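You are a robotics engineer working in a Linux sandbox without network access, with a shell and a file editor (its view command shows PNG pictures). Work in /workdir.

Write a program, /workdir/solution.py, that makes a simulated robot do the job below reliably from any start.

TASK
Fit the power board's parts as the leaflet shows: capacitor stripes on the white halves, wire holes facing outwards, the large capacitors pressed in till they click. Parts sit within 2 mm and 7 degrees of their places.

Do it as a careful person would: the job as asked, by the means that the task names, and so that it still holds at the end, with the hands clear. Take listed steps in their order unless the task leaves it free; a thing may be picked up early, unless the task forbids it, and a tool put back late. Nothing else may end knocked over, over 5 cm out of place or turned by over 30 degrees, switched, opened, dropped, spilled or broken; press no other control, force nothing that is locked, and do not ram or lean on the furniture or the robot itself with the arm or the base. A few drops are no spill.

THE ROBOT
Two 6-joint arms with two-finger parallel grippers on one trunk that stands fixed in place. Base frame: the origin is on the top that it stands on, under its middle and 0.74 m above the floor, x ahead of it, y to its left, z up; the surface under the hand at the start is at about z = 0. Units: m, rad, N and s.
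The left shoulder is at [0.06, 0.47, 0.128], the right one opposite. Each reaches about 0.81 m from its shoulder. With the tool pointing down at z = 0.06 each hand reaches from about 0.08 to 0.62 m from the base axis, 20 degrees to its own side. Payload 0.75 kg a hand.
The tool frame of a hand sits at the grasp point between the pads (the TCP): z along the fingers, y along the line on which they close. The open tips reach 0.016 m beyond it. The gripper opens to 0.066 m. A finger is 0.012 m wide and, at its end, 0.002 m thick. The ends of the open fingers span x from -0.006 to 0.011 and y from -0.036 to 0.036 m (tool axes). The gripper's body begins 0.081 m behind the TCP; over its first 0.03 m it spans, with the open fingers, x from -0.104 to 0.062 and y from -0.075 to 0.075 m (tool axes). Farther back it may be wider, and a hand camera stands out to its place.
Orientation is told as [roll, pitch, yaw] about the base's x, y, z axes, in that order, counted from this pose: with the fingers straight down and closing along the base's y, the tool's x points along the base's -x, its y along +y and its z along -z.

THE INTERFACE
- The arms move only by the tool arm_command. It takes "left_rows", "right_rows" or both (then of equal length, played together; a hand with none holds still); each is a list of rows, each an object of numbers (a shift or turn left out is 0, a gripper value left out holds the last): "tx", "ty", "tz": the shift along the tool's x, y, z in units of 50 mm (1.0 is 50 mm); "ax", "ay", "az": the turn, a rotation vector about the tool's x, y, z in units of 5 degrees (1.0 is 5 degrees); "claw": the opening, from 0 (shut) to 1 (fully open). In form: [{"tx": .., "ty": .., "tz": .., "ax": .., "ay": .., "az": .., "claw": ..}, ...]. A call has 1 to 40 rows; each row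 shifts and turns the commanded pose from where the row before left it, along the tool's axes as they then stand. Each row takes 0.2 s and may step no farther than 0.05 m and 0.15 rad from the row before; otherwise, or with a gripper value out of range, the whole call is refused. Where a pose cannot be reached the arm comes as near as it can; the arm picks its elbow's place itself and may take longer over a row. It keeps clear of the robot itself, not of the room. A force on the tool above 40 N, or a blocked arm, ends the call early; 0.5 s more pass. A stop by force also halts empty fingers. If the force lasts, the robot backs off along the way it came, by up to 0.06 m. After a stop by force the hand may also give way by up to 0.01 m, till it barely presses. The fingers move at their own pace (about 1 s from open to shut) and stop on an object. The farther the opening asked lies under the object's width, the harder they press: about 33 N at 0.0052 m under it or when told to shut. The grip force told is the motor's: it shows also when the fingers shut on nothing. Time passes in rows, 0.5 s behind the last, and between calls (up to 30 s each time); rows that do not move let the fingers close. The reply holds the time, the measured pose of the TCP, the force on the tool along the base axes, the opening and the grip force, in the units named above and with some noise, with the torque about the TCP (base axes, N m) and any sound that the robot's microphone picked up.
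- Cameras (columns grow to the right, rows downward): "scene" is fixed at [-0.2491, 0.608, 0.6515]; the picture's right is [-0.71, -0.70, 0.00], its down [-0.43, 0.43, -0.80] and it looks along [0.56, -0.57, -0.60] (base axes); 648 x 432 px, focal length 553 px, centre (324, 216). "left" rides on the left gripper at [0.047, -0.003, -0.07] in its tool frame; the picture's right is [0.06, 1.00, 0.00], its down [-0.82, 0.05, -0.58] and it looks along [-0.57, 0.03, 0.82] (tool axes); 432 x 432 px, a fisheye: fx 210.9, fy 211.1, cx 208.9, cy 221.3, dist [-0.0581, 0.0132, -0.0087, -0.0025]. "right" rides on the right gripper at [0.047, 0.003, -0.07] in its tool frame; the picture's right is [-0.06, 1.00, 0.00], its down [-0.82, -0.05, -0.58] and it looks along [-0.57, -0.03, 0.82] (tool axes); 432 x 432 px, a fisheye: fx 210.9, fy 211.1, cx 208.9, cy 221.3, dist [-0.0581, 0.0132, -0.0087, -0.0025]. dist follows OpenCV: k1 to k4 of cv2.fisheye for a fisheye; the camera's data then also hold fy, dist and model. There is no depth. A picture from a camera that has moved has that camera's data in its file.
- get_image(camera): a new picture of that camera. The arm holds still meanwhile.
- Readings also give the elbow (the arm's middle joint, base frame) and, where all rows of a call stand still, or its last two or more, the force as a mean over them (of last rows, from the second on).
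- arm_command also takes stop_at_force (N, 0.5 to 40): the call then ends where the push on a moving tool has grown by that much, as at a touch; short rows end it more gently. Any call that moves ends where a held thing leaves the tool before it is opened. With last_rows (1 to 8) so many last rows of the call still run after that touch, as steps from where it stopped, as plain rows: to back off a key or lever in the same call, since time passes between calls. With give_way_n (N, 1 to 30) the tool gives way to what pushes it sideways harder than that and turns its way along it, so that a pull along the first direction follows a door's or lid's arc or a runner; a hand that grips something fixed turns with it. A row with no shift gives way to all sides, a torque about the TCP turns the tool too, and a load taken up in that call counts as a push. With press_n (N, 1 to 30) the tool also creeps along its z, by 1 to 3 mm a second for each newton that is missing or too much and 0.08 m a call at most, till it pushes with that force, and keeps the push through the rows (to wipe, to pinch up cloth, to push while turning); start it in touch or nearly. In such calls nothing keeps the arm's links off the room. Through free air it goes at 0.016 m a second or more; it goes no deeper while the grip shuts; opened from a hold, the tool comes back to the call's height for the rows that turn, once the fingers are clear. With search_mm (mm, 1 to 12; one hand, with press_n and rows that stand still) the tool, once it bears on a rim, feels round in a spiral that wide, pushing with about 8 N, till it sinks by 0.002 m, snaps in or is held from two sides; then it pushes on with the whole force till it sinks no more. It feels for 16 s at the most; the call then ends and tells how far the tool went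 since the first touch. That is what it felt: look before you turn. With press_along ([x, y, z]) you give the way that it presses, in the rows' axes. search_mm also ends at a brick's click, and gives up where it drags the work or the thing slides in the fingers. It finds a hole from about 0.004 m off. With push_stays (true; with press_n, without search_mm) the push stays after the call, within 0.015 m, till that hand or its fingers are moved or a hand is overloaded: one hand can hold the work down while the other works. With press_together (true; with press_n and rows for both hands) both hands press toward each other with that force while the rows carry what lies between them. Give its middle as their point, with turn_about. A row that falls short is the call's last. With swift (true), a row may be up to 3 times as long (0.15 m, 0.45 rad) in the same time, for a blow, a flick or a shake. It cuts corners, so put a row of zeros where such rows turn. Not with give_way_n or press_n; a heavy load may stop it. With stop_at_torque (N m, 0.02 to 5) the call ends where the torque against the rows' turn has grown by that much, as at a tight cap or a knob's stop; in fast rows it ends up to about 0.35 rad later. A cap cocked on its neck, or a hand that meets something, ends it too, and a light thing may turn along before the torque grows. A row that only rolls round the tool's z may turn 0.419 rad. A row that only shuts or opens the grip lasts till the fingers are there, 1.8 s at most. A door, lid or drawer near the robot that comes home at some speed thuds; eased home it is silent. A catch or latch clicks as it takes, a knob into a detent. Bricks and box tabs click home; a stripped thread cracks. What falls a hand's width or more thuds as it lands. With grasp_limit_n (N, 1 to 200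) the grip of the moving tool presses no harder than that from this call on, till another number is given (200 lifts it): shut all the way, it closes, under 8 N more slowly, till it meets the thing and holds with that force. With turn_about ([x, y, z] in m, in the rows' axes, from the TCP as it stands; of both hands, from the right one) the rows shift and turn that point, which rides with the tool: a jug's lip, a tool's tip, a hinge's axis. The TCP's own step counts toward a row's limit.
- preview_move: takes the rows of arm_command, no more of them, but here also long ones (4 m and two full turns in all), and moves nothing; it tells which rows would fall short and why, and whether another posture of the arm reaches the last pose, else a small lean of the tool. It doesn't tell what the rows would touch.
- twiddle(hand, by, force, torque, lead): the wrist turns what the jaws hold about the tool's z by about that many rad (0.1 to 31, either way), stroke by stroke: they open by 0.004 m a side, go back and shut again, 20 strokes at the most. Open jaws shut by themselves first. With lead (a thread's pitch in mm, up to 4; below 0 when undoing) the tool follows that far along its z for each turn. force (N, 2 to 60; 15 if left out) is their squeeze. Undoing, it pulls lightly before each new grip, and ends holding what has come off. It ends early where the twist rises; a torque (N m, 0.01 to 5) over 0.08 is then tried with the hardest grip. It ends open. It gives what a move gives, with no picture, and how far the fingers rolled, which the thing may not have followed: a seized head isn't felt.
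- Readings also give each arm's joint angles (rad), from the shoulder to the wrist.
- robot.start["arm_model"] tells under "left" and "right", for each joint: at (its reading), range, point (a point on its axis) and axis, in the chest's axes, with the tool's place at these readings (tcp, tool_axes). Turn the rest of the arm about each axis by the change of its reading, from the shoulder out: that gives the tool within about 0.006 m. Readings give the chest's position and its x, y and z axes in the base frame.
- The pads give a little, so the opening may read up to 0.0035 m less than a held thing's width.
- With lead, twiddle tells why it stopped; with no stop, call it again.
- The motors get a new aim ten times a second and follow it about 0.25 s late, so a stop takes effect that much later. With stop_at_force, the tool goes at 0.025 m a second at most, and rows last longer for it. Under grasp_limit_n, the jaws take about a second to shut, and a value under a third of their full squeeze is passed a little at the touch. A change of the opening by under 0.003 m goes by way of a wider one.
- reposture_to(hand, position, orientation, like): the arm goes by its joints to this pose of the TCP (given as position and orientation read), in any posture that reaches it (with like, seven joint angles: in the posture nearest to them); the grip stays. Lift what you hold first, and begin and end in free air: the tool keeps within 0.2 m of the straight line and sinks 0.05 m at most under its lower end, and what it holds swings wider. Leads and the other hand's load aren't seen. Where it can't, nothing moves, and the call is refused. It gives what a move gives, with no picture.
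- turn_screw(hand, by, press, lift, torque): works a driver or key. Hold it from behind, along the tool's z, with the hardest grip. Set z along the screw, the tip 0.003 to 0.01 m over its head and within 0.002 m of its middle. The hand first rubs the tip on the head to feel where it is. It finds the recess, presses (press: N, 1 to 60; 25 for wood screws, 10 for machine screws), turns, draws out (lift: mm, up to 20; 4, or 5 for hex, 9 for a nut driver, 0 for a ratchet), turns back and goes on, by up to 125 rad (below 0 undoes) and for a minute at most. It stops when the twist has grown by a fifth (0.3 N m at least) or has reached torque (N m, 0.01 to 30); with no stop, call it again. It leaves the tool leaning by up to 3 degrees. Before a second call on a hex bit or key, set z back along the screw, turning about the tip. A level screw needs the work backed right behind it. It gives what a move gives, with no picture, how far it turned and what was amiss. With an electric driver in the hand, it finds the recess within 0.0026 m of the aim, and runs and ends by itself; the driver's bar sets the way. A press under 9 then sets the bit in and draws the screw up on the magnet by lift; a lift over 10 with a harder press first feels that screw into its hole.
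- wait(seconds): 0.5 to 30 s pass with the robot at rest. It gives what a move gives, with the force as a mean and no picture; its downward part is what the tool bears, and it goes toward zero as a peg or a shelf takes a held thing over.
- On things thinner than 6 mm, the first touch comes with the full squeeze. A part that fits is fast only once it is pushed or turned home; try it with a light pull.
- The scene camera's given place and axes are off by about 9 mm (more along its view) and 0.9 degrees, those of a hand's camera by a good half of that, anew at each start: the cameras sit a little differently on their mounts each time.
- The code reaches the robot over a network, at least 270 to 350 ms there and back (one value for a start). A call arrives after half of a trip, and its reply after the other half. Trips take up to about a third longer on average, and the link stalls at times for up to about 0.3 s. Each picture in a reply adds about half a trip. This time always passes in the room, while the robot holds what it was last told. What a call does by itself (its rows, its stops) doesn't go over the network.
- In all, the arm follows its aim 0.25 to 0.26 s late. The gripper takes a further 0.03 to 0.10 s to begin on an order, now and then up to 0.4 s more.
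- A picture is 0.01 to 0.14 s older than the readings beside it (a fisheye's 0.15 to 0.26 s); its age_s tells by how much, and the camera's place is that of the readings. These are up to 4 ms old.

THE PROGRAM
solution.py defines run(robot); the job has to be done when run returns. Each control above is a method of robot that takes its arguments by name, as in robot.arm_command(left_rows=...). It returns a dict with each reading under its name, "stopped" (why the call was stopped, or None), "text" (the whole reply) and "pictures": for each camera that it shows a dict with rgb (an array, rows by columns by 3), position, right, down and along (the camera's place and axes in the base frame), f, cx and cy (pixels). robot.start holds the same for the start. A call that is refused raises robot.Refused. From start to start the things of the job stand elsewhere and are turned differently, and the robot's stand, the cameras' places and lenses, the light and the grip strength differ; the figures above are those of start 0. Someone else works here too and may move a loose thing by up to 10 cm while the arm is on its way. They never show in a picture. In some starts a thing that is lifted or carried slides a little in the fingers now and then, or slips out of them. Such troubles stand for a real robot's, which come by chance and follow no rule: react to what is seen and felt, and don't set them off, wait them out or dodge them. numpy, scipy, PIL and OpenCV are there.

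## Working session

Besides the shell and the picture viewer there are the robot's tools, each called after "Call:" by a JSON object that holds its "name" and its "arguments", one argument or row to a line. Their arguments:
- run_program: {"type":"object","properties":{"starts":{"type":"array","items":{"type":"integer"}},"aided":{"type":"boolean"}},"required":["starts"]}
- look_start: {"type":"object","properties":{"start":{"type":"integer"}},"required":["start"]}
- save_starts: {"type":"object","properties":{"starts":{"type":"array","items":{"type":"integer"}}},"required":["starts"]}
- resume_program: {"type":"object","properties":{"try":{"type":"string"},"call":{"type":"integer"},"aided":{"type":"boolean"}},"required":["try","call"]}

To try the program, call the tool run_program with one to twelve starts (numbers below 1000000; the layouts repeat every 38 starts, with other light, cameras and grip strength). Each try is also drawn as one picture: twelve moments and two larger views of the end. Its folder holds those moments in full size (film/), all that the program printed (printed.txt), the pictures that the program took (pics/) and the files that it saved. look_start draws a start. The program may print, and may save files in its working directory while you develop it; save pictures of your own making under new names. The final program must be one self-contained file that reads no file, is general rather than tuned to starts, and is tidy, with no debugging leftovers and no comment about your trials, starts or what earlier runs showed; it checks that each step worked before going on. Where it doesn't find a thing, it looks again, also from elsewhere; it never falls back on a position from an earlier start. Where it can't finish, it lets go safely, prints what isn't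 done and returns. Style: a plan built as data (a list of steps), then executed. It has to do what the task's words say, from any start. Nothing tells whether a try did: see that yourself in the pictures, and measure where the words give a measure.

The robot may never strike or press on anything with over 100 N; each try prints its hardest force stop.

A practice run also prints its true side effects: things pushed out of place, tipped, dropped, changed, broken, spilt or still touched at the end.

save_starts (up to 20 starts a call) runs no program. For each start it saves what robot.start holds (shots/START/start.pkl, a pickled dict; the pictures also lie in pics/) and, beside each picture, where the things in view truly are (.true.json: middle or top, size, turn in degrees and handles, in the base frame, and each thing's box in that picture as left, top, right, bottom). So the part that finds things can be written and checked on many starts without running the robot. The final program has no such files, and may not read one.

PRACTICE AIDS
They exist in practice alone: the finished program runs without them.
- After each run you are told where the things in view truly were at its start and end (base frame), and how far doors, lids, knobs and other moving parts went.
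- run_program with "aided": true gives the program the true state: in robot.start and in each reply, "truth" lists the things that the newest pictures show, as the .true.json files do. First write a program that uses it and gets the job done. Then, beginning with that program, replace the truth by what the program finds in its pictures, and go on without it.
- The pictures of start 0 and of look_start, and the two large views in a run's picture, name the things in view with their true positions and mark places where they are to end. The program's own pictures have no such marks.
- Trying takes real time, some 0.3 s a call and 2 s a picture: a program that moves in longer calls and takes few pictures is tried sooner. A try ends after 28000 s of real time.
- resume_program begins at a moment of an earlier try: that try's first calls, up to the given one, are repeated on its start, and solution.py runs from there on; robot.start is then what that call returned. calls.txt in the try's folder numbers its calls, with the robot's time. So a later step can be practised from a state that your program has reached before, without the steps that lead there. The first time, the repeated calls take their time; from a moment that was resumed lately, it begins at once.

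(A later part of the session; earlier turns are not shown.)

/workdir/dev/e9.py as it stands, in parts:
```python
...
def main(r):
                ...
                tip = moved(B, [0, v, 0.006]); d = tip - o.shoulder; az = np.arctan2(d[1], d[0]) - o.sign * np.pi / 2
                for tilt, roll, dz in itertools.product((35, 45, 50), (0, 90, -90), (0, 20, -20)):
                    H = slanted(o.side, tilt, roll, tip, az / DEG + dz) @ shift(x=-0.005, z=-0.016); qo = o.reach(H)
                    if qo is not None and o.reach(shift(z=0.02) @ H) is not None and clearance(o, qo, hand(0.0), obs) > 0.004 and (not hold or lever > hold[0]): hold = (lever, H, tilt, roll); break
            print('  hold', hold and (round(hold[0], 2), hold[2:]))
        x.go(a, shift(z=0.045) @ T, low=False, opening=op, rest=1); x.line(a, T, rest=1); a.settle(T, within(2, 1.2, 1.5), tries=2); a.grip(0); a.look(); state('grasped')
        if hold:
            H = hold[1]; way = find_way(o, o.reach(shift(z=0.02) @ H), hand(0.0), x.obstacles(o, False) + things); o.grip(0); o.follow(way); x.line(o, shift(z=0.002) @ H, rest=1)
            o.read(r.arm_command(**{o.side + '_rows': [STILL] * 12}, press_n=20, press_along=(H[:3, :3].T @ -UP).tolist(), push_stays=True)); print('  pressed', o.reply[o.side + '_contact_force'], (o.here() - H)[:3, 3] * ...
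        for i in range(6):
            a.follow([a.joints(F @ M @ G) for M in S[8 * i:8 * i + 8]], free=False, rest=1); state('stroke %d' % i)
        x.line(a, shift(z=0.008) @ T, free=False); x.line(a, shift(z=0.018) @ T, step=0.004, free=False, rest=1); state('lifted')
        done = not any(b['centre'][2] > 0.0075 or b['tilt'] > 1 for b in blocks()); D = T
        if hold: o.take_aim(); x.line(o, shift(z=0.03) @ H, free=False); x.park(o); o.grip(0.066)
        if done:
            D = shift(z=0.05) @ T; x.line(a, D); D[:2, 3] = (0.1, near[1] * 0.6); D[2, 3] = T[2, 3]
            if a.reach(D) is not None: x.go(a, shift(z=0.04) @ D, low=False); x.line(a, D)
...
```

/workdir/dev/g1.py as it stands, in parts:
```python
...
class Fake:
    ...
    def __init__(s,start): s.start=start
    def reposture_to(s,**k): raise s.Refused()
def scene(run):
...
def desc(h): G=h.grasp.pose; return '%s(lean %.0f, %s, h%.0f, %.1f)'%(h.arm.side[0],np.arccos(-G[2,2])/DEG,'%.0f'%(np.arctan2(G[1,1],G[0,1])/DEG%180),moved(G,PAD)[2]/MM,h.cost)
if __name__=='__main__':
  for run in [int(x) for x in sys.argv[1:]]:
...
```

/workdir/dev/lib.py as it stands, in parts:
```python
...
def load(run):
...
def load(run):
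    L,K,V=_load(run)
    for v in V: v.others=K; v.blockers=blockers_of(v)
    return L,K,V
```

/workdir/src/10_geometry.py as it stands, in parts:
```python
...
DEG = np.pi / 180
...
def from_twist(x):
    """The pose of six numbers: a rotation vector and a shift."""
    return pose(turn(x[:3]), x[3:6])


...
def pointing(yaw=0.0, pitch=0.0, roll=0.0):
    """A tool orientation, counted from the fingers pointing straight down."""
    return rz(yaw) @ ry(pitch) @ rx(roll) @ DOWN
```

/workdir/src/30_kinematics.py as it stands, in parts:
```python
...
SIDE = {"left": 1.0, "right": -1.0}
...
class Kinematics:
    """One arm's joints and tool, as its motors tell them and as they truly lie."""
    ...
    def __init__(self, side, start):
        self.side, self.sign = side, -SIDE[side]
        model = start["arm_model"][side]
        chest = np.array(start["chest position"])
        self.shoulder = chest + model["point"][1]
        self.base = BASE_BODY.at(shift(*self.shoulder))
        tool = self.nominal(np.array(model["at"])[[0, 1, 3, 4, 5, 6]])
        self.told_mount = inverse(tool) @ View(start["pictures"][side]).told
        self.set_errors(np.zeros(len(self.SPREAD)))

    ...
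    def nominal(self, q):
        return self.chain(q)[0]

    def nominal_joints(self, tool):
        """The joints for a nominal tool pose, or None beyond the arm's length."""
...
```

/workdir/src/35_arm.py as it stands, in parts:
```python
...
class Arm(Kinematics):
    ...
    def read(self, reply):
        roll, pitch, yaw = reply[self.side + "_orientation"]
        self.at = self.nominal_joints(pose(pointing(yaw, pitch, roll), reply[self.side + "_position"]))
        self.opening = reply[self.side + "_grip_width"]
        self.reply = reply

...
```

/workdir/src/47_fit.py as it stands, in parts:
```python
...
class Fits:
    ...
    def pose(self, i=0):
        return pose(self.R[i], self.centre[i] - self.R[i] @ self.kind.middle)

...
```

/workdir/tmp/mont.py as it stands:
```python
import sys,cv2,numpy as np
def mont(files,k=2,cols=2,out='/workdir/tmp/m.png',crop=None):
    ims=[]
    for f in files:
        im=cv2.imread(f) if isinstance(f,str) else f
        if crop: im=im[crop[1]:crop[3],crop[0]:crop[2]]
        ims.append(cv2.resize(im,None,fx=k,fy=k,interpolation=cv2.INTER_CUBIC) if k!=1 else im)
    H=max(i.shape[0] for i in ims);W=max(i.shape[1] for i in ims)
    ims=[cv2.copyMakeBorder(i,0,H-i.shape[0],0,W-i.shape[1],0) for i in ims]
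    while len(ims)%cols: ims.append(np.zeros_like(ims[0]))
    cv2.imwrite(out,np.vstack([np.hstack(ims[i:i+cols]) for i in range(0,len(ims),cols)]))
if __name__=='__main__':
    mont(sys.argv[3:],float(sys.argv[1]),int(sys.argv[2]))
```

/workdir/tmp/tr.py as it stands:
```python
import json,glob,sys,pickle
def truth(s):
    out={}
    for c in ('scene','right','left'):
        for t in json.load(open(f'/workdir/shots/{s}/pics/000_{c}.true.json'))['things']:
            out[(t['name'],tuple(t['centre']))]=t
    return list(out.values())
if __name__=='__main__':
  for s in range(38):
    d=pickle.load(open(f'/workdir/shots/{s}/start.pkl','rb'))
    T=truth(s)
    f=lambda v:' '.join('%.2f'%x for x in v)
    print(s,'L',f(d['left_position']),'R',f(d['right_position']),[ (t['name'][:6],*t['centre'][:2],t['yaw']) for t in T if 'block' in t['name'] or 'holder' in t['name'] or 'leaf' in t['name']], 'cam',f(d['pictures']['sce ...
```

```bash
cd /workdir; cat src/70_handling.py src/75_fitting.py dev/j1.py dev/hooks.py dev/rec.py dev/mk.sh dev/lib.py
```

```text
# ---------------------------------------------------------------- handling a part

ROLLS = np.array([-135, -45, 45, 135]) * DEG
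ROLLING_HAND = column(118, (-145, -84)) + column(84, (-225, -62)) + prism(
    rectangle((-45, 45), (-45, 45), -64), rectangle((-30, 30), (-30, 30), 20))


def meeting_options():
    """Costs, places and turns for two hands that meet, the best first."""
    options = [((swing / 50) ** 2 + (lean / 40) ** 2 + (tip / 25) ** 2 + ((z - 0.1) / 0.07) ** 2 + 8 * dx,
                np.array([dx, 0, z]), rz(swing * DEG) @ ry(lean * DEG) @ rx(tip * DEG))
               for swing in (0, 20, -20, 40, -40, 60, -60) for lean in (0, 22, -22, 45, -45, 90, -90, 180)
               for tip in (0, 15, -15) for z in (0.1, 0.135, 0.18, 0.25) for dx in (0, 0.04, 0.12)]
    return sorted(options, key=lambda option: option[0])


MEETINGS = meeting_options()


def same_spin(seen, before):
    """A round part's pose, turned about its own axis to lie as near as it can to an earlier one."""
    R = seen[:3, :3].T @ before[:3, :3]
    return seen @ pose(rz(np.arctan2(R[1, 0] - R[0, 1], R[0, 0] + R[1, 1])))


class Hands(Bench):
    """Picks parts up, looks at them in the hand and passes them on."""

    @staticmethod
    def where(part):
        return part.holder.here() @ part.pose if part.holder else part.pose

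    def spot(self, arm, part):
        """The pose of a part right before the fingers, as this arm's camera sees it."""
        kind, before = part.kind, self.where(part)
        view, centre = self.look(arm), moved(before, part.kind.middle)
        glimpse = Glimpse(view, centre, kind.radius + 0.018, 0.1 * MM, blockers=self.solids(None, part))
        doubt = [0.05] * 3 + [0.004] * 3 if part.holder else [0.03, 0.03, 0.1, 0.004, 0.004, 0.0012]
        fits = Fits(kind, [glimpse], before[:3, :3], centre, doubt).shake(8, 0.05, 0.002)
        fits.scan(disc(0.007, 0.001) @ glimpse.axes.T, 8).draw(3, 2).shake(4, 0.04, 0.001).draw(2, 1.5, 1.2, 1).rank(1, 1)
        self.last = fits
        if fits.share[0] < 0.1:
            raise Trouble(f"the {kind.name} is no longer where it was")
        return same_spin(fits.pose(), before) if kind.round else fits.pose()

    def close_on(self, hold, part, grasp):
        """Brings a hand's fingers round a part, guided by its camera, and shuts them."""
        arm = hold.arm
        q = arm.reach(self.where(part) @ grasp @ STAND_OFF)
        if q is None:
            raise Trouble(f"the {arm.side} arm does not reach the {part.kind.name}")
        self.travel(arm, q, hold.opening, rest=2)
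        seen = self.spot(arm, part)
        tool = seen @ grasp
        near = tool @ shift(z=-0.004)
        self.move(arm, [tool @ shift(z=-0.028), near], rest=1)
        self.move(arm, [tool], rest=1)
        arm.settle(tool, within(2.5, 1.3, 1), tries=2)
        arm.grip(0.0)
        if not -0.0045 < arm.opening - hold.grasp.width < 0.002:
            self.let_go(arm, hold.opening)
            raise Trouble(f"the fingers missed the {part.kind.name}")
        return inverse(arm.here()) @ seen

    def move(self, arm, tools, step=0.012, **options):
        """Moves a tool in straight lines through these poses."""
        path = [q for a, b in zip([arm.here()] + tools, tools) for q in arm.straight_line(a, b, step)]
        if any(q is None for q in path):
            raise Trouble(f"the {arm.side} arm does not reach far enough")
        self.heed(arm, arm.follow(path, **options))

    def heed(self, arm, reply):
        if reply["stopped"]:
            raise Trouble(f"the {arm.side} arm was stopped: {reply['stopped']}")

    def let_go(self, arm, opening):
        """Opens the fingers and draws them back."""
        arm.grip(opening)
        self.move(arm, [arm.here() @ STAND_OFF], step=0.02)

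    def pick(self, hold, part, grasp):
        part.pose, part.holder = self.close_on(hold, part, grasp), hold.arm
        self.move(hold.arm, [LIFTED @ hold.arm.here()])

    def meeting(self, giver, relative, fit):
        """Postures for both arms in which the taker's tool has this pose in the giver's, and which fit accepts."""
        taker, a, b = self.other(giver), UP, relative[:3, 2]
        across = unit(a - b)
        down = unit(a + b + 1e-3 * np.cross(across, AXES[0] + AXES[1] / 3))
        own = np.stack([np.cross(across, down), across, down], 1)
        ideal = np.diag([-giver.sign, giver.sign, -1.0]) @ own.T
        ground = np.array([self.board[0, 3] - 0.125, 0, 0])
        scenery, best = self.scenery(), (np.inf, None)
        for cost, place, turned in MEETINGS:
            if cost >= best[0]:
                break
            tool = pose(turned @ ideal, ground + place)
            mine = giver.joints(tool)
            theirs = None if mine is None else taker.reach(tool @ relative)
            if theirs is not None:
                cost += strain(theirs) + fit(mine, theirs, scenery)
                best = min(best, (cost, (mine, theirs)), key=lambda option: option[0])
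        if not np.isfinite(best[0]):
            raise Trouble("the hands find no place to meet")
        return best[1]

    def inspect(self, part):
        """Measures how a part sits in the fingers, from the other camera's views of it as the wrist rolls."""
        giver, kind = part.holder, part.kind
        taker = self.other(giver)
        centre = UP * part.centre[2]
        R = ry(100 * DEG)
        relative = pose(R, centre - R @ (SIGHT * 0.115 + taker.mount[:3, 3]))

        def fit(mine, theirs, scenery):
            if np.any(mine[:5] < EASY_LOW[:5]) or np.any(mine[:5] > EASY_HIGH[:5]):
                return np.inf
            rolling = ROLLING_HAND + part.solids()
            room = min(clearance(giver, mine, rolling, scenery), clearance(taker, theirs, hand(FULL_OPENING), scenery))
            return strain(np.r_[mine[:5], 0]) if room > 0.012 else np.inf

        mine, theirs = self.meeting(giver, relative, fit)
        rolls = ROLLS[::1 if giver.at[5] < 0 else -1]
        self.travel(giver, np.r_[mine[:5], rolls[0]], rest=2)
        self.travel(taker, theirs, FULL_OPENING, rest=2)
        glimpses = [Glimpse(self.look(giver), part.centre, kind.radius + 0.02, 0.15 * MM, giver.here())]
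        for roll in rolls:
            if roll != rolls[0]:
                self.heed(giver, giver.follow(giver.joint_line(giver.at, np.r_[giver.at[:5], roll]), rest=2))
            glimpses.append(Glimpse(self.look(taker), part.centre, kind.radius + 0.022, 0.15 * MM, giver.here(), True))
        fits = fit_held(kind, glimpses, part.pose)
        self.last = fits
        if fits.share[0] < 0.15:
            raise Trouble(f"the {kind.name} does not show in the fingers")
        part.pose = fits.pose()

    def hand_over(self, hold, part, grasp):
        giver, taker = part.holder, hold.arm
        relative = part.pose @ grasp

        def fit(mine, theirs, scenery):
            tool = giver.tool(mine)
            back, away = taker.reach(tool @ relative @ STAND_OFF), giver.reach(tool @ STAND_OFF)
            if back is None or away is None or giver.reach(tool) is None:
                return np.inf
            carried = self.carried(giver), hand(hold.opening)
            room = min(clearance(giver, mine, carried[0], scenery), clearance(taker, theirs, carried[1], scenery),
                       clearance(giver, away, carried[0], scenery), clearance(taker, back, carried[1], scenery))
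            return strain(mine) if room > 0.012 else np.inf

        mine, theirs = self.meeting(giver, relative, fit)
        self.travel(giver, mine, rest=1)
        seen = self.close_on(hold, part, grasp)
        part.pose, part.holder = seen, taker
        self.let_go(giver, giver.opening + 0.01)


# ---------------------------------------------------------------- fitting a part to the board

PIN_TIPS = shift(z=-PIN_LENGTH * MM)


class Fitter(Hands):
    """Puts held parts into the board."""

    def push(self, arm, force, **options):
        """Presses the tool straight down."""
        along = (arm.nominal(arm.aim)[:3, :3].T @ -UP).tolist()
        return arm.send([STILL] * 5, press_n=force, press_along=along, **options)

    def insert(self, part, goal):
        arm, grasp = part.holder, inverse(part.pose)
        self.travel(arm, arm.reach(LIFTED @ goal @ grasp))
        hover = shift(z=PIN_LENGTH * MM + 0.003) @ goal
        self.move(arm, [hover @ grasp], rest=2)
        self.stage("hover", part, goal)
        arm.settle(hover @ PIN_TIPS, within(1.5, 0.5, 1.5), part.pose @ PIN_TIPS)
        self.stage("settled", part, goal)
        self.push(arm, 8)
        self.stage("pushed", part, goal)
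        if self.where(part)[2, 3] - goal[2, 3] > 0.003:
            self.push(arm, 10, search_mm=4)
            self.stage("searched", part, goal)
        self.push(arm, 25)
        self.stage("pressed", part, goal)
        part.pose, part.holder, part.place = self.where(part), None, goal
        self.let_go(arm, arm.opening + 0.007)

def stage(self, what, part, goal):
    r = self.robot; a = part.holder; e = to_twist(inverse(goal) @ self.where(part) @ PIN_TIPS); s = ''
    if what == 'hover':
        v = self.look(a); cam, info, n = register_board(v, inverse(self.board) @ v.pose, 0.003)
        B = v.pose @ inverse(cam); s = 'board %d %s' % (n, (to_twist(inverse(goal) @ B @ inverse(self.board) @ goal) / np.repeat([DEG, MM], 3)).round(1))
    print(clock(r), '   ', what, (e[:3] / DEG).round(1), (e[3:] / MM + [0, 0, 6]).round(1), s, *(sounds(a.reply) if what in ('pushed', 'searched', 'pressed') else []), 'F%.0f' % a.reply[a.side + '_contact_force'][2])
Fitter.stage = stage
def main(r):
    c = Fitter(r); c.calibrate(); c.survey(); print(clock(r), 'survey', len(c.parts), 'cpu %.0f' % time.process_time())
    r.extra['errors'] = {a.side: a.errors for a in c.arms}; r.extra['board'] = c.board
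    for i, (name, *place) in enumerate(LEAFLET):
        goal = c.board @ place_pose(*place); goals = [goal] + [goal @ pose(rz(np.pi))] * (name in ('film capacitor', 'choke', 'buzzer')); part = None
        try:
            part = c.locate(name, sum(n == name for n, *_ in LEAFLET[i:]))
            if part.pose[2, 2] > 0.95 and c.blocks.gap(speck(part.centre)) < 0: print('wedged', name); part.place = 1; continue
            for _ in range(5):
                route = Route(c, part, goals); ch = route.find()
                if not ch: raise Trouble('no route')
                if part.holder is None:
                    print(clock(r), name, part.centre.round(3), 't%.0f' % (np.arccos(part.pose[2, 2]) / DEG), '%.2f' % part.certainty, *map(desc, ch))
                    c.pick(ch[0], part, route.spin @ ch[0].grasp.pose)
                elif len(ch) > 1: c.hand_over(ch[1], part, route.spin @ ch[1].grasp.pose)
                else: c.insert(part, route.placing(ch[0].arm, ch[0].grasp)[1]); break
                keep(r, 'spot', pack(c.last)); f = c.last; before = part.pose; c.inspect(part); keep(r, 'held', pack(c.last)); e = to_twist(part.pose @ shift(*part.kind.middle) @ inverse(before @ shift(*part.kind.middle)))
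                print(clock(r), '    spot %.2f' % f.share[0], (f.strayed[0, 3:6] / MM).round(1), 'held %.2f' % c.last.share[0], c.last.score[:2].round(), (e[:3] / DEG).round(), ((part.centre - moved(before, part.kind.middle)) / MM).round(1), 'sway', (c.last.strayed[0, 6:9] / MM).round(1))
            a = c.nearest_arm(goal[:3, 3]); r.tag = 'after'; c.look(a); t = true_of(r, name, goal[:3, 3]); r.tag = None
            if t: print('      true', ((np.array(t['centre']) - moved(goal, [0, 0, (KINDS[name].size[2] - 0.006) / 2])) / MM).round(), t['yaw'], t['tilt'])
        except Trouble as e:
            print(clock(r), 'TROUBLE', name, e)
            if hasattr(c, 'last'): keep(r, 'trouble', pack(c.last))
            for a in c.arms:
                if part and part.holder is a: a.grip(0.066); c.parts.remove(part)
    print('cpu %.0f' % time.process_time())

def sounds(rep): return [l for l in rep['text'].split('\n') if not l.startswith(('left', 'right', 'chest', 'clock', 'stopped in'))]
def keep(r, what, obj):
    r.extra.setdefault('kept', []).append((what, len(r.log), obj))
def pack(fits):
    return dict(kind=fits.kind.name, R=fits.R, centre=fits.centre, strayed=fits.strayed, firmness=fits.firmness, score=fits.score, share=fits.share, glimpses=[g.args for g in fits.glimpses])
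_ginit = Glimpse.__init__
def _ginit2(self, view, centre, radius, slide, frame=np.eye(4), swayed=False, blockers=Solids()):
    _ginit(self, view, centre, radius, slide, frame, swayed, blockers); B = view.blockers + blockers
    self.args = (getattr(view, 'call', None), view.pose, (B.corners.astype(np.float32), B.normals.astype(np.float32)), centre, radius, slide, frame, swayed)
Glimpse.__init__ = _ginit2
_look = Arm.look
def _look2(self):
    v = _look(self); v.call = len(self.robot.log); self.robot.log[-1]['pose'] = v.pose; return v
Arm.look = _look2
def true_of(r, name, near):
    for e in r.log[::-1]:
        if e['kind'] == 'pic':
            ts = [t for t in e['rep'].get('truth', []) if t['name'] == name]
            return min(ts, key=lambda t: np.linalg.norm(np.array(t['centre']) - near), default=None)
def clock(r): return '%4.0f' % r.last.get('clock', 0)
def desc(h): G = h.grasp.pose; return '%s(%.0f,%.0f,h%.0f)' % (h.arm.side[0], np.arccos(np.clip(-G[2, 2], -1, 1)) / DEG, np.arctan2(G[1, 1], G[0, 1]) / DEG % 180, moved(G, PAD)[2] / MM)

import pickle as _pickle
class Recorder:
    def __init__(s, robot): s._r = robot; s.start = robot.start; s.Refused = robot.Refused; s.log = []; s.last = robot.start; s.tag = None; s.extra = {}
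    def __getattr__(s, name):
        def call(**k):
            rep = getattr(s._r, name)(**k); s.last = {**s.last, **rep}
            s.log.append(dict(kind='pic' if name == 'get_image' else name, args=k, rep=rep, cam=k.get('camera'), tag=s.tag)); return rep
        return call
    def dump(s): _pickle.dump(dict(start=s.start, log=s.log, extra=s.extra), open('log.pkl', 'wb'))
np.set_printoptions(legacy="1.25",precision=3, suppress=True, linewidth=200)
def run(robot):
    r = Recorder(robot)
    try: main(r)
    finally: r.dump()
#!/bin/bash
cd /workdir/dev; cat ../src/*.py rec.py hooks.py "$@" > ../solution.py; python -c "import ast;ast.parse(open('/workdir/solution.py').read())"; date
import glob as _g, os as _o
_o.environ.setdefault('OPENBLAS_NUM_THREADS','1')
for _f in sorted(_g.glob('/workdir/src/*.py')): exec(compile(open(_f).read(),_f,'exec'))
import sys,glob,json,pickle
sys.path.insert(0,'/workdir/tmp')
from mont import mont
from tr import truth
np.set_printoptions(precision=3,suppress=True,linewidth=200)
def save(name,im,k=1):
    if k!=1: im=cv2.resize(im,None,fx=k,fy=k,interpolation=cv2.INTER_CUBIC)
    cv2.imwrite('/workdir/tmp/'+name+'.png',np.ascontiguousarray(im[...,::-1] if im.ndim==3 else im))
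def load_old(run):
    L=pickle.load(open(f'/workdir/runs/{run}/log.pkl','rb')); out=[]; last=L['start']
    K={h:Kinematics(h,L['start']) for h in SIDE}
    for e in L['log']:
        if e['kind']=='pic':
            v=View(e['rep']['pictures'][e['cam']]); v.read=last; v.tag=e.get('tag'); v.truth=e['rep'].get('truth'); out.append(v); v.name=e['cam']
            if e['cam'] in K:
                v.arm=K[e['cam']]; v.joints=v.arm.nominal_joints(v.told@inverse(v.arm.told_mount)); v.opening=last[e['cam']+'_grip_width']
        else: last=e['rep']
    return L,K,out
def load(run):
    L=pickle.load(open(f'/workdir/runs/{run}/log.pkl','rb')); out=[]; last=L['start']
    K={h:Kinematics(h,L['start']) for h in SIDE}
    for h in K:
        if 'errors' in L['extra']: K[h].set_errors(L['extra']['errors'][h])
    for i,e in enumerate(L['log']):
        if e['kind']=='pic':
            v=View(e['rep']['pictures'][e['cam']]); v.read=last; v.tag=e.get('tag'); v.truth=e['rep'].get('truth'); out.append(v); v.name=e['cam']; v.call=i+1; v.hands=e.get('hands')
            if e['cam'] in K:
                v.arm=K[e['cam']]; v.joints=v.arm.nominal_joints(v.told@inverse(v.arm.told_mount)); v.opening=last[e['cam']+'_grip_width']; v.pose=v.arm.camera(v.joints)
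        else: last=e['rep']
    return L,K,out
def gam(im,g=0.6): return np.clip((im/255.)**g*255,0,255).astype(np.uint8)
def crop(v,c,half=0.035,n=300,camera=None):
    M=v.pose if camera is None else camera
    c=np.array(c,float); z=unit(c-M[:3,3]); x=unit(M[:3,0]-z*(z@M[:3,0])); y=np.cross(z,x)
    a,b=np.meshgrid(*[np.linspace(-half,half,n)]*2)
    uv=v.pixels(c+a[...,None]*x+b[...,None]*y,M).astype(np.float32)
    return cv2.remap(v.rgb,uv[...,0],uv[...,1],cv2.INTER_CUBIC)
def sheet(ims,cols,k=1): mont([np.ascontiguousarray(i[...,::-1]) for i in ims],k,cols)
def blockers_of(v):
    return fingers(round(v.opening,3)).at(v.arm.tool(v.joints)) if v.arm is not None else Solids()
def overlay(fits,n,i=0,k=3,plain=False):
    g=fits.glimpses[n]
    im=cv2.resize(gam(g.rgb),None,fx=k,fy=k,interpolation=cv2.INTER_CUBIC)
    if plain: return im
    import copy; f=copy.copy(fits); f.keep([i])
    _,R,eyes=f.stance(n); P,D,Ln,sorts,seen=f.kind.model.outline(eyes)
    X=(P-eyes[:,None])@R.transpose(0,2,1); uv,free=g.project(X)
    for p,s,t in zip(uv[0],(seen&free)[0],sorts[0]):
        if s: cv2.circle(im,tuple(int(x) for x in ((p+0.5)*k-0.5)*16),int(6*k),[(0,255,0),(255,0,0),(255,255,0),(0,255,255)][t],-1,cv2.LINE_AA,4)
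    return im
def close_sets(runs=(7,11,21,22,23,25,4,36)):
    for run in runs:
        L,K,V=load(f'016_start{run}'); T={}
        for v in V:
            for t in v.truth or []: T[(t['name'],tuple(t['centre']))]=t
        for t in L['start']['truth']: T[(t['name'],tuple(t['centre']))]=t
        for tag in dict.fromkeys(v.tag for v in V if isinstance(v.tag,tuple)):
            yield run,T[tag],[v for v in V if v.tag==tag],[v for v in V if v.tag in('survey','cal')]
def explain(f,i=0):
    import copy; f=copy.copy(f); f.keep([i]); s='prior %.0f'%-(f.firmness*f.strayed**2).sum()
    for n,g in enumerate(f.glimpses):
        h,_,uv,nr,lk,l,sort=g.edge_points(*f.stance(n)); _,d,w=g.pair(uv,nr,lk); fo=w*np.exp(-d**2)
        h,uv,c,a=g.surface_points(*f.stance(n)); x,y=np.rint(uv).astype(int).T
        s+=' |'+''.join(' %s %.0f/%.0f'%('FCMP'[j],(fo*l)[sort==j].sum(),l[sort==j].sum()) for j in range(4))+' col %.0f/%.0f'%((a*g.matches[c,y,x]).sum(),(a*TELLING[c]).sum())
    print('%.0f'%f.score[0],s,(f.strayed[0,9:]/MM).round(1))
def blockers_of(v):
    if v.arm is None: return Solids()
    B=(fingers(round(v.opening,3))+PALM[[0,2,3]]).at(v.arm.tool(v.joints))
    for h,(M,o,q) in (v.hands or {}).items():
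        if h!=v.name: B=B+together(v.others[h].bodies(q,hand(round(o,3))))
    return B+POST+together(k.base for k in v.others.values())+v.arm.bodies(v.joints,Solids())[1]
_load=load
def load(run):
    L,K,V=_load(run)
    for v in V: v.others=K; v.blockers=blockers_of(v)
    return L,K,V
```

```bash
cd /workdir; cat runs/018_start25/printed.txt | cut -c1-260; ls runs/018_start25 runs/018_start25/film
```

```text
 172 survey 14 cpu 57
 209 film capacitor [0.414 0.077 0.004] t90 0.68 l(90,0,h5) r(0,90,h14)
 246     spot 0.78 [-0.4 -0.2 -0.1] held 0.68 [1319. 1319.] [-1.  2. -1.] [0.2 1.6 0.1] sway [-0.6 -0.6 -0.6]
 301     spot 0.73 [-1.4  0.2 -1.3] held 0.48 [1008. 1002.] [0. 1. 0.] [-0.1 -0.8 -0.4] sway [0.  0.9 0.1]
 317     hover [ 0.1  0.  -0.1] [0.4 1.2 9.9] board 20 [-0.  -0.   0.   0.1  0.1 -0.4] F2
 324     settled [-0.3 -0.1  0.4] [-0.2  0.6  9.9]  F-3
 327     pushed [-0.5 -0.8  0.3] [ 0.6  0.2 -0.3]  F5
 330     pressed [-0.8 -1.5  0.4] [ 1.7  0.1 -1.4]  F9
      true [ 3. -1.  1.] -90.0 0
 349 buzzer [0.383 0.017 0.013] t1 0.48 r(0,90,h9)
 394     spot 0.75 [ 0.3 -0.  -0.4] held 0.49 [656. 629.] [  0.  -5. 159.] [-0.7 -0.4  0. ] sway [-1.4 -2.6 -2.5]
 437     spot 0.51 [-1.   2.4 -3.7] held 0.64 [649. 649.] [   3.   -2. -179.] [1.5 0.2 3.1] sway [-0.3  0.9  0.1]
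 505     spot 0.55 [-2.  -2.5  0.4] held 0.46 [566. 566.] [ -2.  -3. -29.] [-1.3  0.4  3.6] sway [0.  0.4 0.1]
 563     spot 0.42 [-0.1  2.9 -2.6] held 0.73 [693. 693.] [-0. -1.  0.] [ 2.5 -0.4  3.8] sway [-0.5  1.3 -1. ]
 563 TROUBLE buzzer no route
 575 screw terminal [0.183 0.185 0.006] t90 0.56 l(90,0,h5) r(0,90,h12)
 614     spot 0.46 [ 0.5 -0.1  0.6] held 0.37 [887. 875.] [1. 0. 0.] [-0.4 -0.7  0.8] sway [-1.6  3.7 -3.8]
 666     spot 0.50 [-0.7 -4.   4.1] held 0.39 [935. 753.] [ 1. -2.  1.] [-1.6 -0.   3.9] sway [ 0.3 -1.1  0.6]
 678     hover [-0.3  0.1  0.1] [ 0.2 -0.3  9.6] board 18 [ 0.1  0.1  0.   0.1  0.1 -0.7] F5
 680     settled [-0.1  0.2 -0. ] [-0.2  0.2  7.9]  F2
 683     pushed [-0.   0.6  0.1] [-1.  -0.1  3.9]  F8
 702     searched [-0.4  0.1  0.6] [-2.   0.5  3.4]  F8
 704     pressed [-0.2  0.6  0.7] [-2.7  0.4  2.4]  F10
      true [ 3. -1.  1.] -90.0 0
 715 screw terminal [0.423 0.134 0.006] t90 0.54 l(90,0,h8) r(0,90,h12)
 715 TROUBLE screw terminal no clear way for the right arm
 729 choke [ 0.394 -0.058  0.016] t1 0.57 r(0,120,h11)
 767     spot 0.57 [-0.2  0.5  0.6] held 0.50 [1031. 1031.] [ -1.  -2. 178.] [-0.4 -0.8  0.8] sway [0.4 1.  0.3]
 776     hover [-0.   0.2  0. ] [0.2 0.2 8. ] board 23 [ 0.  -0.1  0.   0.2 -0.   0. ] F1
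 776     settled [0.  0.2 0.1] [-0.   0.1  8. ]  F1
 779     pushed [-0.2 -0.1 -0.3] [ 1.1 -0.3  4.2]  F6
 793     searched [ 0.   1.2 -2.5] [ 0.7 -0.1 -0.8]  F8
 796     pressed [-0.1  0.7 -2.4] [ 0.8 -0.  -1.2]  F9
      true [ 3. -1.  0.] 94.0 0
 811 small capacitor [0.529 0.34  0.007] t90 0.50 l(90,0,h5) r(0,90,h20)
 851     spot 0.48 [-0.1  0.1 -1.8] held 0.39 [731. 556.] [-15.   1.  -0.] [ 0.5  0.6 -0.9] sway [-0.4 -0.9  0.5]
 896     spot 0.61 [-0.1 -0.1 -0.9] held 0.48 [965. 825.] [ 1. -0. -3.] [0.1 0.3 0.4] sway [-0.6  0.2 -0.9]
 903     hover [-0.1  0.  -0.3] [-0.9 -1.8  8.7] board 19 [-0.2 -0.   0.   0.1 -0.1 -0.1] F2
 910     settled [ 0.6 -0.2  0.3] [-0.2  0.2  8.8]  F-2
 913     pushed [ 1.3 -0.5  0. ] [-0.3  0.3 -0.4]  F3
 916     pressed [ 2.1 -0.9 -0.2] [ 0.7  1.7 -1.9]  F8
      true [ 3. -1.  1.] -1.0 0
 928 small capacitor [ 0.478 -0.     0.007] t90 0.56 l(105,0,h4) r(0,90,h20)
 974     spot 0.60 [ 1.7 -1.1 -1.5] held 0.36 [617. 465.] [-4. -1.  0.] [ 1.   0.8 -2.1] sway [ 0.7 -0.9  1.2]
1017     spot 0.60 [-1.  -0.3  1. ] held 0.41 [777. 689.] [-0.  0. -2.] [-0.  -2.  -0.5] sway [-0.2  0.7 -0.5]
1024     hover [ 0.3 -0.3  0.1] [2.2 2.2 9.1] board 17 [ 0.1 -0.   0.  -0.1 -0.   0.2] F1
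1030     settled [-0.4  0.6 -0.2] [-0.6 -0.3  9.6]  F-2
1033     pushed [-1.4  1.2 -0.3] [-1.8 -2.1  5.5]  F8
1047     searched [-1.1  1.4 -0.5] [  1.4 -12.    5.3]  F8
1050     pressed [-2.   2.  -0.7] [ -0.9 -14.6   3.9]  F10
      true [ 5. -7. -1.] -175.0 90
1062 power relay [0.391 0.393 0.018] t0 0.65 l(0,0,h12)
1106     spot 0.61 [0.1 0.  0.2] held 0.66 [1128.  866.] [ 0.  1. -0.] [-0.8  0.6  1. ] sway [-0.  -0.1  0.3]
1117     hover [ 0.2  0.3 -0.2] [-1.6  1.6 11. ] board 23 [ 0.1 -0.1  0.   0.2  0.  -0.1] F2
1124     settled [-0.3 -0.1 -0.4] [-0.  -0.   9.1]  F-1
1127     pushed [ 0.2 -1.4 -0.3] [2.7 1.2 5.8]  F8
1136     searched [ 0.3 -1.6 -0.4] [-0.4  0.6  0.3]  F7
1139     pressed [ 0.4 -2.2 -0.3] [0.5 0.8 0.1]  F10
      true [ 3. -1.  1.] -90.0 0
1149 power relay [0.164 0.1   0.019] t0 0.73 l(0,0,h12)
1188     spot 0.79 [-0.4  0.   0.4] held 0.66 [1160. 1051.] [ 1. -0. -1.] [ 0.  -0.2  0.2] sway [0.  0.3 0.5]
1203     hover [-0.1 -0.1  0.1] [-0.4 -1.6  9.1] board 8 [-0.1  0.1  0.   0.   0.3  0.2] F2
1210     settled [ 0.9  0.  -0. ] [ 0.5 -1.2  9.4]  F5
1213     pushed [ 1.1 -0.3 -0.5] [ 1.5 -0.6  9.3]  F7
1226     searched [ 0.9 -0.6 -0.4] [0.  1.3 3.2]  F7
1228     pressed [ 1.2 -1.3 -0.6] [0.5 1.7 2.7]  F9
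      true [ 3. -1.  1.] -91.0 0
1241 power relay [ 0.526 -0.283  0.018] t0 0.73 r(0,90,h12)
1285     spot 0.62 [ 0.   0.1 -0.5] held 0.55 [1050.  820.] [-1.  1.  1.] [-0.5 -1.1 -0.5] sway [ 0.  -0.1  0.3]
1292     hover [-0.6 -0.1  0.3] [ 2.  -2.1  6.9] board 11 [ 0.5  0.2  0.3  0.2  0.9 -0.6] F2
1299     settled [0.2 0.7 0.3] [-0.4  0.8  9.6]  F-2
1302     pushed [0.8 2.1 0.6] [-3.2  1.9  6.6]  F9
1315     searched [0.6 2.5 1. ] [-0.8  0.7  0.2]  F6
1318     pressed [0.6 2.9 0.9] [-1.2  0.7  0.3]  F9
      true [ 3. -1.  1.] -89.0 0
1330 transformer [0.189 0.333 0.023] t15 0.62 l(0,90,h11)
1368     spot 0.54 [ 0.1  0.  -1.1] held 0.63 [4144. 3507.] [0. 1. 0.] [-0.1 -0.4  0. ] sway [-0.1  0.9  0.8]
1376     hover [-0.4  0.2 -0.2] [ 0.7 -1.   9.6] board 9 [-4.1 -0.6 -0.4 -0.5  0.4 -0. ] F6
1383     settled [0.  0.5 0.1] [-0.5 -0.2  7.4]  F-4
1386     pushed [ 0.4 -0.4 -0.1] [0.6 0.2 4.1]  F9
1404     searched [ 0.5 -0.9 -1.3] [0.6 0.2 3. ]  F7
1407     pressed [ 0.8 -1.5 -1.4] [2.  0.1 2.3]  F9
      true [ 3. -1.  0.] -91.0 0
1419 heat sink [ 0.4   -0.247  0.017] t44 0.41 r(0,0,h23)
1469     spot 0.39 [-0.  -0.   0.2] held 0.40 [2370. 2099.] [-0.  0.  0.] [ 0.8 -0.1  0.2] sway [0.2 0.4 1. ]
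1480     hover [ 0.   0.1 -0.2] [1.7 1.3 8.6] board 11 [ 0.6  0.2  0.1 -0.3  0.1 -0.1] F2
1484     settled [ 0.4  0.1 -0. ] [-0.   0.1  8.9]  F-1
1487     pushed [1.  0.9 0.1] [-0.4  0.4  0.6]  F5
1490     pressed [1.5 1.5 0.2] [-1.6  2.1 -0.9]  F10
      true [ 3. -1.  0.] -90.0 0
1503 large capacitor [0.083 0.206 0.011] t90 0.64 l(90,0,h5) r(0,90,h15)
1546     spot 0.70 [ 1.1 -0.1  0.3] held 0.61 [2235. 1758.] [ 9. -0.  0.] [ 0.6 -1.1  0. ] sway [-0.2 -0.5 -0.3]
1588     spot 0.45 [-1.5  0.6 -0.7] held 0.44 [1555. 1204.] [-0. -2.  0.] [-0.4 -0.5 -1.3] sway [-0.2  0.  -0.4]
1600     hover [-0.7  0.1 -0. ] [ 0.5 -1.7  8.5] board 7 [ 2.5 -4.1 -0.3 -0.1 -0.6  5.7] F2
1607     settled [-0.4  0.4 -0.4] [-0.5  0.2  8.6]  F-2
1610     pushed [ 0.1  1.6 -0.3] [-3.2  1.5  5.8]  F8
1618     searched [ 0.3  1.9 -0.4] [-0.4  0.1  0. ]  F8
1621     pressed [ 0.7  2.6 -0.3] [-1.6  0.3 -0.5]  F8
      true [ 3. -1.  0.] -90.0 0
1638 large capacitor [ 0.123 -0.052  0.011] t91 0.64 r(75,0,h5) l(0,90,h25)
1682     spot 0.60 [-1.   0.7  0.1] held 0.50 [2024. 1767.] [-2.  0.  1.] [-0.7  0.3 -0.3] sway [0.  1.4 0.3]
1734     spot 0.59 [-0.1  0.2 -0.1] held 0.61 [1860. 1484.] [-0. -0. -2.] [ 0.9  0.  -0.9] sway [-0.2 -0.1  0. ]
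1748     hover [-0.2  0.8  0.3] [-4.3 -0.8  5.7] board 0 [ 0.  0. -0. -0.  0.  0.] F2
1755     settled [-0.6  0.2  0.1] [-1.6  0.1  5.9]  F4
1758     pushed [-0.5 -0.3 -0.9] [-0.1  1.2  5.5]  F9
1771     searched [-1.1  0.3 -5. ] [-0.2  1.1 -0.7]  F8
1774     pressed [-0.7 -0.3 -5.4] [ 0.6  0.9 -1.4]  F12
      true [ 3. -2.  1.] -90.0 1
cpu 145
runs/018_start25:
calls.txt
film
film.png
log.pkl
pics
printed.txt
solution.py

runs/018_start25/film:
00_0s.png
01_38s.png
02_113s.png
03_161s.png
04_265s.png
05_428s.png
06_601s.png
07_912s.png
08_1069s.png
09_1252s.png
10_1559s.png
11_1777s.png
```

View /workdir/start0/pics/000_scene.png

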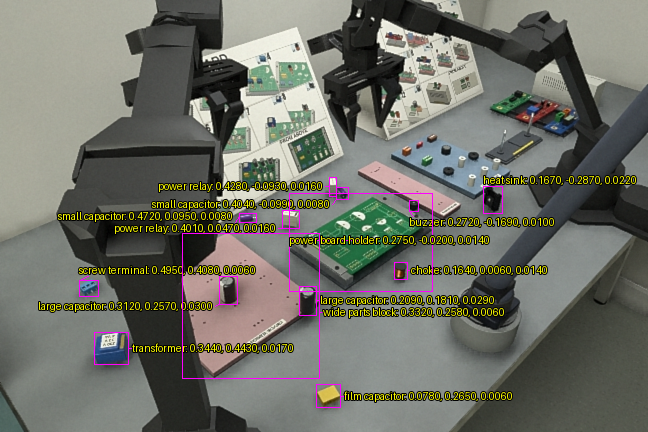

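```bash
cd /workdir/dev; cat > w1.py <<'EOF'
exec(open('lib.py').read())
def track(run):
    L=pickle.load(open(f'/workdir/runs/{run}/log.pkl','rb')); K={h:Kinematics(h,L['start']) for h in SIDE}
    def at(h,rep):
        r,p,y=rep[h+'_orientation']; return K[h].nominal_joints(pose(pointing(y,p,r),rep[h+'_position']))
    aim={h:K[h].nominal(at(h,L['start'])) for h in SIDE}; last=L['start']; out=[]
    for i,e in enumerate(L['log']):
        if e['kind']=='pic': continue
        a=e['args']; rep=e['rep']
        if e['kind']=='reposture_to':
            h=a['hand']; r,p,y=a['orientation']; b=aim[h]; aim[h]=pose(pointing(y,p,r),a['position']); out.append(dict(i=i,h=h,kind='rep',a0=K[h].nominal_joints(b),a1=K[h].nominal_joints(aim[h]),q0=at(h,last),q1=at(h,rep),rep=rep,args=a,dt=rep['clock']-last['clock']))
        elif e['kind']=='arm_command':
            for h in SIDE:
                if h+'_rows' in a:
                    b=aim[h]
                    for row in a[h+'_rows']:
                        aim[h]=aim[h]@from_twist(np.array([row.get(k,0) for k in ("ax","ay","az","tx","ty","tz")])*np.repeat([5*DEG,0.05],3))
                    out.append(dict(i=i,h=h,kind='press' if 'press_n' in a else 'cmd',a0=K[h].nominal_joints(b),a1=K[h].nominal_joints(aim[h]),q0=at(h,last),q1=at(h,rep),rep=rep,args=a,dt=rep['clock']-last['clock']))
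        last=rep
    return L,K,out
if __name__=='__main__':
    L,K,T=track(sys.argv[1]); lo,hi=float(sys.argv[2]),float(sys.argv[3])
    np.set_printoptions(formatter={'float':lambda x:'%6.1f'%x})
    for t in T:
        if lo<=t['rep']['clock']<=hi:
            print('%6.1f'%t['rep']['clock'],t['h'][0],t['kind'][:3],'daim',(t['a1']-t['a0'])*1e3,'dq',(t['q1']-t['q0'])*1e3,'aim-q',(t['a1']-t['q1'])*1e3,np.array(t['rep'][t['h']+'_contact_force']))
EOF
python w1.py 018_start25 312 331; python w1.py 018_start25 1110 1128; python w1.py 018_start25 1288 1303; python w1.py 018_start25 1596 1611
```

```text
 315.5 r cmd daim [  40.5  604.6 -1272.9 -1445.9  963.0 -2720.1] dq [  35.2  598.9 -1263.0 -1447.1  962.5 -2701.4] aim-q [   1.9   -8.3  -16.7   -3.8    5.5   -4.1] [  -4.1   -9.3   -1.1]
 317.4 r cmd daim [   1.2   17.5   91.2    8.3  -98.5   -5.6] dq [   4.0   21.4   69.0    4.1  -88.9   -6.7] aim-q [  -0.8  -12.2    5.5    0.4   -4.1   -3.1] [  -0.8    1.3    2.1]
 319.3 r cmd daim [   0.0    0.0    0.0  -10.9   -0.0   -2.2] dq [   0.4    0.0    9.6  -11.4   -7.3   -5.0] aim-q [  -1.2  -12.2   -4.1    0.9    3.2   -0.3] [   0.5    0.5    0.9]
 320.6 r cmd daim [  -0.0  -28.7   -0.0    8.7    0.0    0.0] dq [   0.5   -3.5    8.2    5.3   -1.7    1.5] aim-q [  -1.6  -37.4  -12.2    4.3    4.9   -1.8] [   4.9   11.7   -0.5]
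 321.8 r cmd daim [   0.0   -3.7    0.0   -0.0  -15.2    0.0] dq [  -0.4   -0.2   -0.1    1.9   -7.5   -0.8] aim-q [  -1.3  -40.8  -12.1    2.4   -2.9   -1.1] [   1.8    4.5   -1.8]
 323.1 r cmd daim [   0.0   -2.5    0.0   -0.0    0.0   -2.8] dq [   0.1   -2.5   -4.6   -0.6   -2.8    0.3] aim-q [  -1.4  -40.8   -7.6    3.0   -0.1   -4.2] [  -0.1    0.1   -1.9]
 324.3 r cmd daim [   0.0    0.0    0.0    0.0   10.2    0.0] dq [   0.2   -1.1    0.4   -0.5    8.0   -3.7] aim-q [  -1.6  -39.8   -8.0    3.4    2.1   -0.5] [   1.8    1.6   -3.0]
 326.2 r pre daim [   0.0    0.0    0.0    0.0    0.0    0.0] dq [   0.4   -0.4   32.2    0.3  -43.4    0.6] aim-q [  -2.0  -39.3  -40.2    3.2   45.6   -1.1] [   3.1    5.7    0.5]
 327.3 r rep daim [   2.0   39.3   40.2   -3.2  -45.6    1.1] dq [  -0.6   -0.7    4.4    0.0   -3.7   -0.7] aim-q [   0.6    0.7   -4.4   -0.0    3.7    0.7] [  -1.0   -3.2    5.0]
 329.1 r pre daim [   0.0    0.0    0.0    0.0    0.0    0.0] dq [   0.7   -7.7   18.6   -0.3  -23.9   -0.5] aim-q [  -0.1    8.4  -23.0    0.3   27.5    1.2] [  -1.4   -6.4   27.4]
 330.2 r rep daim [   0.1   -8.4   23.0   -0.3  -27.5   -1.2] dq [  -0.2   -1.4    2.3    0.4   -1.8   -0.3] aim-q [   0.2    1.4   -2.3   -0.4    1.8    0.3] [  -1.0   -2.9    9.4]
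1111.9 r cmd daim [-638.4 -461.5 -218.1 -1458.0  871.1 -1226.7] dq [-636.3 -448.7 -217.2 -1451.7  867.2 -1222.0] aim-q [  -1.7  -15.2  -10.6   -4.5    4.1   -1.3] [   0.5   -0.3   -2.8]
1115.0 l cmd daim [  77.3  427.0 -948.1 -1437.3  840.5  440.9] dq [  70.1  428.7 -948.9 -1417.5  847.3  428.4] aim-q [   6.3  -20.5    7.4   -6.2   -4.4   -6.0] [  -3.4    8.6   -1.1]
1116.8 l cmd daim [   4.5   21.9   84.3   -1.6  -97.1    2.0] dq [   7.5   13.8   76.8   -9.0  -89.2    0.8] aim-q [   3.4  -12.5   14.9    1.2  -12.3   -4.8] [   0.4   -0.8    2.0]
1118.8 l cmd daim [   0.0    3.8   -0.0   13.3    0.7   -0.2] dq [  -3.1    9.2    0.4   14.0    0.6   -3.0] aim-q [   6.5  -17.8   14.5    0.5  -12.2   -2.0] [  -1.3    5.0    4.2]
1120.0 l cmd daim [   0.0  -27.6    0.0    5.1   -5.0    0.0] dq [   0.5   -1.1    1.0    1.7   -1.6    1.1] aim-q [   6.0  -44.3   13.4    3.9  -15.7   -3.0] [   2.1   -6.0   -1.6]
1121.3 l cmd daim [  -0.0   -2.8    0.0    0.0   -3.8   -0.0] dq [   0.3   -0.5   -0.8    6.0   -3.1    0.9] aim-q [   5.7  -46.6   14.2   -2.1  -16.4   -3.9] [   4.3   -7.5   -0.9]
1122.5 l cmd daim [   0.0   -3.2   -0.0   -8.5    0.0  -11.6] dq [   1.1   -0.0   -1.0   -8.0   -0.1   -6.9] aim-q [   4.6  -49.7   15.3   -2.5  -16.3   -8.6] [   2.1   -3.7   -2.6]
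1123.8 l cmd daim [   0.0   -1.5    0.0    0.0    0.0   11.2] dq [   0.3   -4.8    2.4   -2.1   -3.7    0.9] aim-q [   4.3  -46.4   12.9   -0.4  -12.7    1.7] [   3.2   -8.7   -1.0]
1125.7 l pre daim [   0.0    0.0    0.0    0.0    0.0    0.0] dq [   0.3   -3.6   17.5   -1.6  -35.1    2.2] aim-q [   4.0  -42.8   -4.6    1.1   22.4   -0.5] [   1.1   -4.5    7.1]
1126.8 l rep daim [  -4.0   42.8    4.6   -1.1  -22.4    0.5] dq [  -0.6   -1.8    3.7    1.2   -4.7   -1.1] aim-q [   0.6    1.8   -3.7   -1.2    4.7    1.1] [  -1.7    3.3    7.6]
1290.0 r cmd daim [ -30.2  104.2 -389.5 -1446.9  634.9  359.4] dq [ -27.5   95.6 -388.6 -1433.5  626.9  358.5] aim-q [   0.6  -12.0   -5.3  -11.0    2.6    3.1] [  -0.7   -1.7    1.2]
1291.8 r cmd daim [  -0.1   42.1   69.1   -7.2  -95.3    2.9] dq [  -3.0   39.5   68.0   -5.1  -90.2   -6.1] aim-q [   3.5   -9.5   -4.3  -13.1   -2.5   12.2] [  -0.4   -0.2    2.2]
1293.8 r cmd daim [   0.0  -28.2    0.0    2.1   -8.1   -0.5] dq [   0.4   -1.3    0.1   -1.7   -7.3    4.0] aim-q [   3.2  -36.3   -4.4   -9.3   -3.3    7.7] [   1.1    3.9   -2.7]
1295.0 r cmd daim [  -0.0   -4.5   -0.0   -3.7    0.0    5.3] dq [  -0.6   -8.6    0.0   -6.0   -1.7    9.3] aim-q [   3.8  -32.2   -4.4   -7.0   -1.6    3.7] [   2.5    4.8   -1.8]
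1296.3 r cmd daim [   0.0   26.7    0.0    9.2    0.0   -9.9] dq [  -0.2    4.1   -0.5   10.4    0.8  -12.2] aim-q [   4.0   -9.5   -4.0   -8.2   -2.4    6.1] [  -0.3   -1.1    1.5]
1297.6 r cmd daim [   0.0    0.0    0.0  -10.3    0.0    9.1] dq [   0.6    4.8    0.4   -9.9    1.6   12.4] aim-q [   3.4  -14.3   -4.4   -8.6   -4.0    2.8] [  -1.8   -5.1   -0.2]
1298.8 r cmd daim [   0.0  -25.8   -0.0    0.0    0.0   -9.6] dq [  -0.0   -5.0   -0.9   -0.9   -4.2   -8.6] aim-q [   3.4  -35.1   -3.5   -7.6    0.2    1.9] [   2.4    5.3   -2.2]
1300.7 r pre daim [   0.0    0.0    0.0    0.0    0.0    0.0] dq [  -0.5   -3.8   18.0    1.6  -40.2   -4.7] aim-q [   3.9  -31.3  -21.5   -9.3   40.4    6.6] [   0.7   -0.6   12.5]
1301.7 r rep daim [  -3.9   31.3   21.5    9.3  -40.4   -6.6] dq [   0.2    0.4   -1.0    0.1    0.6   -1.8] aim-q [  -0.2   -0.4    1.0   -0.1   -0.6    1.8] [  -0.4   -0.9    9.0]
1598.3 r cmd daim [ -94.8  510.5 -1095.8 -1462.3  934.7 -2659.4] dq [ -92.7  500.4 -1075.1 -1457.4  932.3 -2653.0] aim-q [  -3.6    0.6  -26.0    0.2    8.0   -5.4] [  -2.8   -6.5   -1.2]
1600.2 r cmd daim [  -0.2   26.8   73.0   -5.9  -91.1    0.0] dq [  -3.8   31.1   51.9   -0.5  -81.0   -4.8] aim-q [  -0.0   -3.7   -4.9   -5.3   -2.0   -0.6] [  -0.5    1.2    1.6]
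1602.1 r cmd daim [   0.0    0.0   -0.0    2.0   -3.9   -0.0] dq [   0.0    2.0    4.4   -0.6   -4.6    1.1] aim-q [  -0.1   -5.7   -9.4   -2.7   -1.3   -1.6] [   1.2    1.9    0.7]
1603.4 r cmd daim [   0.0  -27.7    0.0   -3.3   -4.7    0.0] dq [  -2.7   -0.1  -10.1   -5.3    6.6   -1.6] aim-q [   2.6  -33.3    0.8   -0.7  -12.6   -0.0] [   2.5    4.9   -1.8]
1604.7 r cmd daim [   0.0   -0.0    0.0   13.4    0.0   -7.4] dq [   0.8   -1.0    5.0    7.0   -9.1   -4.6] aim-q [   1.8  -32.3   -4.2    5.8   -3.5   -2.8] [   5.9    9.2   -1.1]
1605.9 r cmd daim [   0.0    0.0    0.0    0.0    0.0    5.8] dq [   0.4   -2.0    3.0    0.6   -2.9    0.2] aim-q [   1.4  -30.3   -7.2    5.1   -0.6    2.8] [   3.8    7.0   -0.3]
1607.2 r cmd daim [   0.0    0.0   -0.0  -10.0   -0.0    4.9] dq [   0.0    0.7   -2.0   -3.5    2.2    9.7] aim-q [   1.4  -31.0   -5.2   -1.4   -2.8   -2.1] [   2.6    4.8   -1.7]
1609.0 r pre daim [   0.0    0.0    0.0    0.0    0.0    0.0] dq [  -0.1   -4.7   17.5    0.8  -32.4   -0.6] aim-q [   1.5  -26.2  -22.8   -2.2   29.6   -1.4] [   1.4    3.7   10.1]
1610.1 r rep daim [  -1.5   26.2   22.8    2.2  -29.6    1.4] dq [  -0.2   -0.6    1.4    0.6   -2.7   -0.4] aim-q [   0.2    0.6   -1.4   -0.6    2.7    0.4] [  -0.9   -0.3    7.7]
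```

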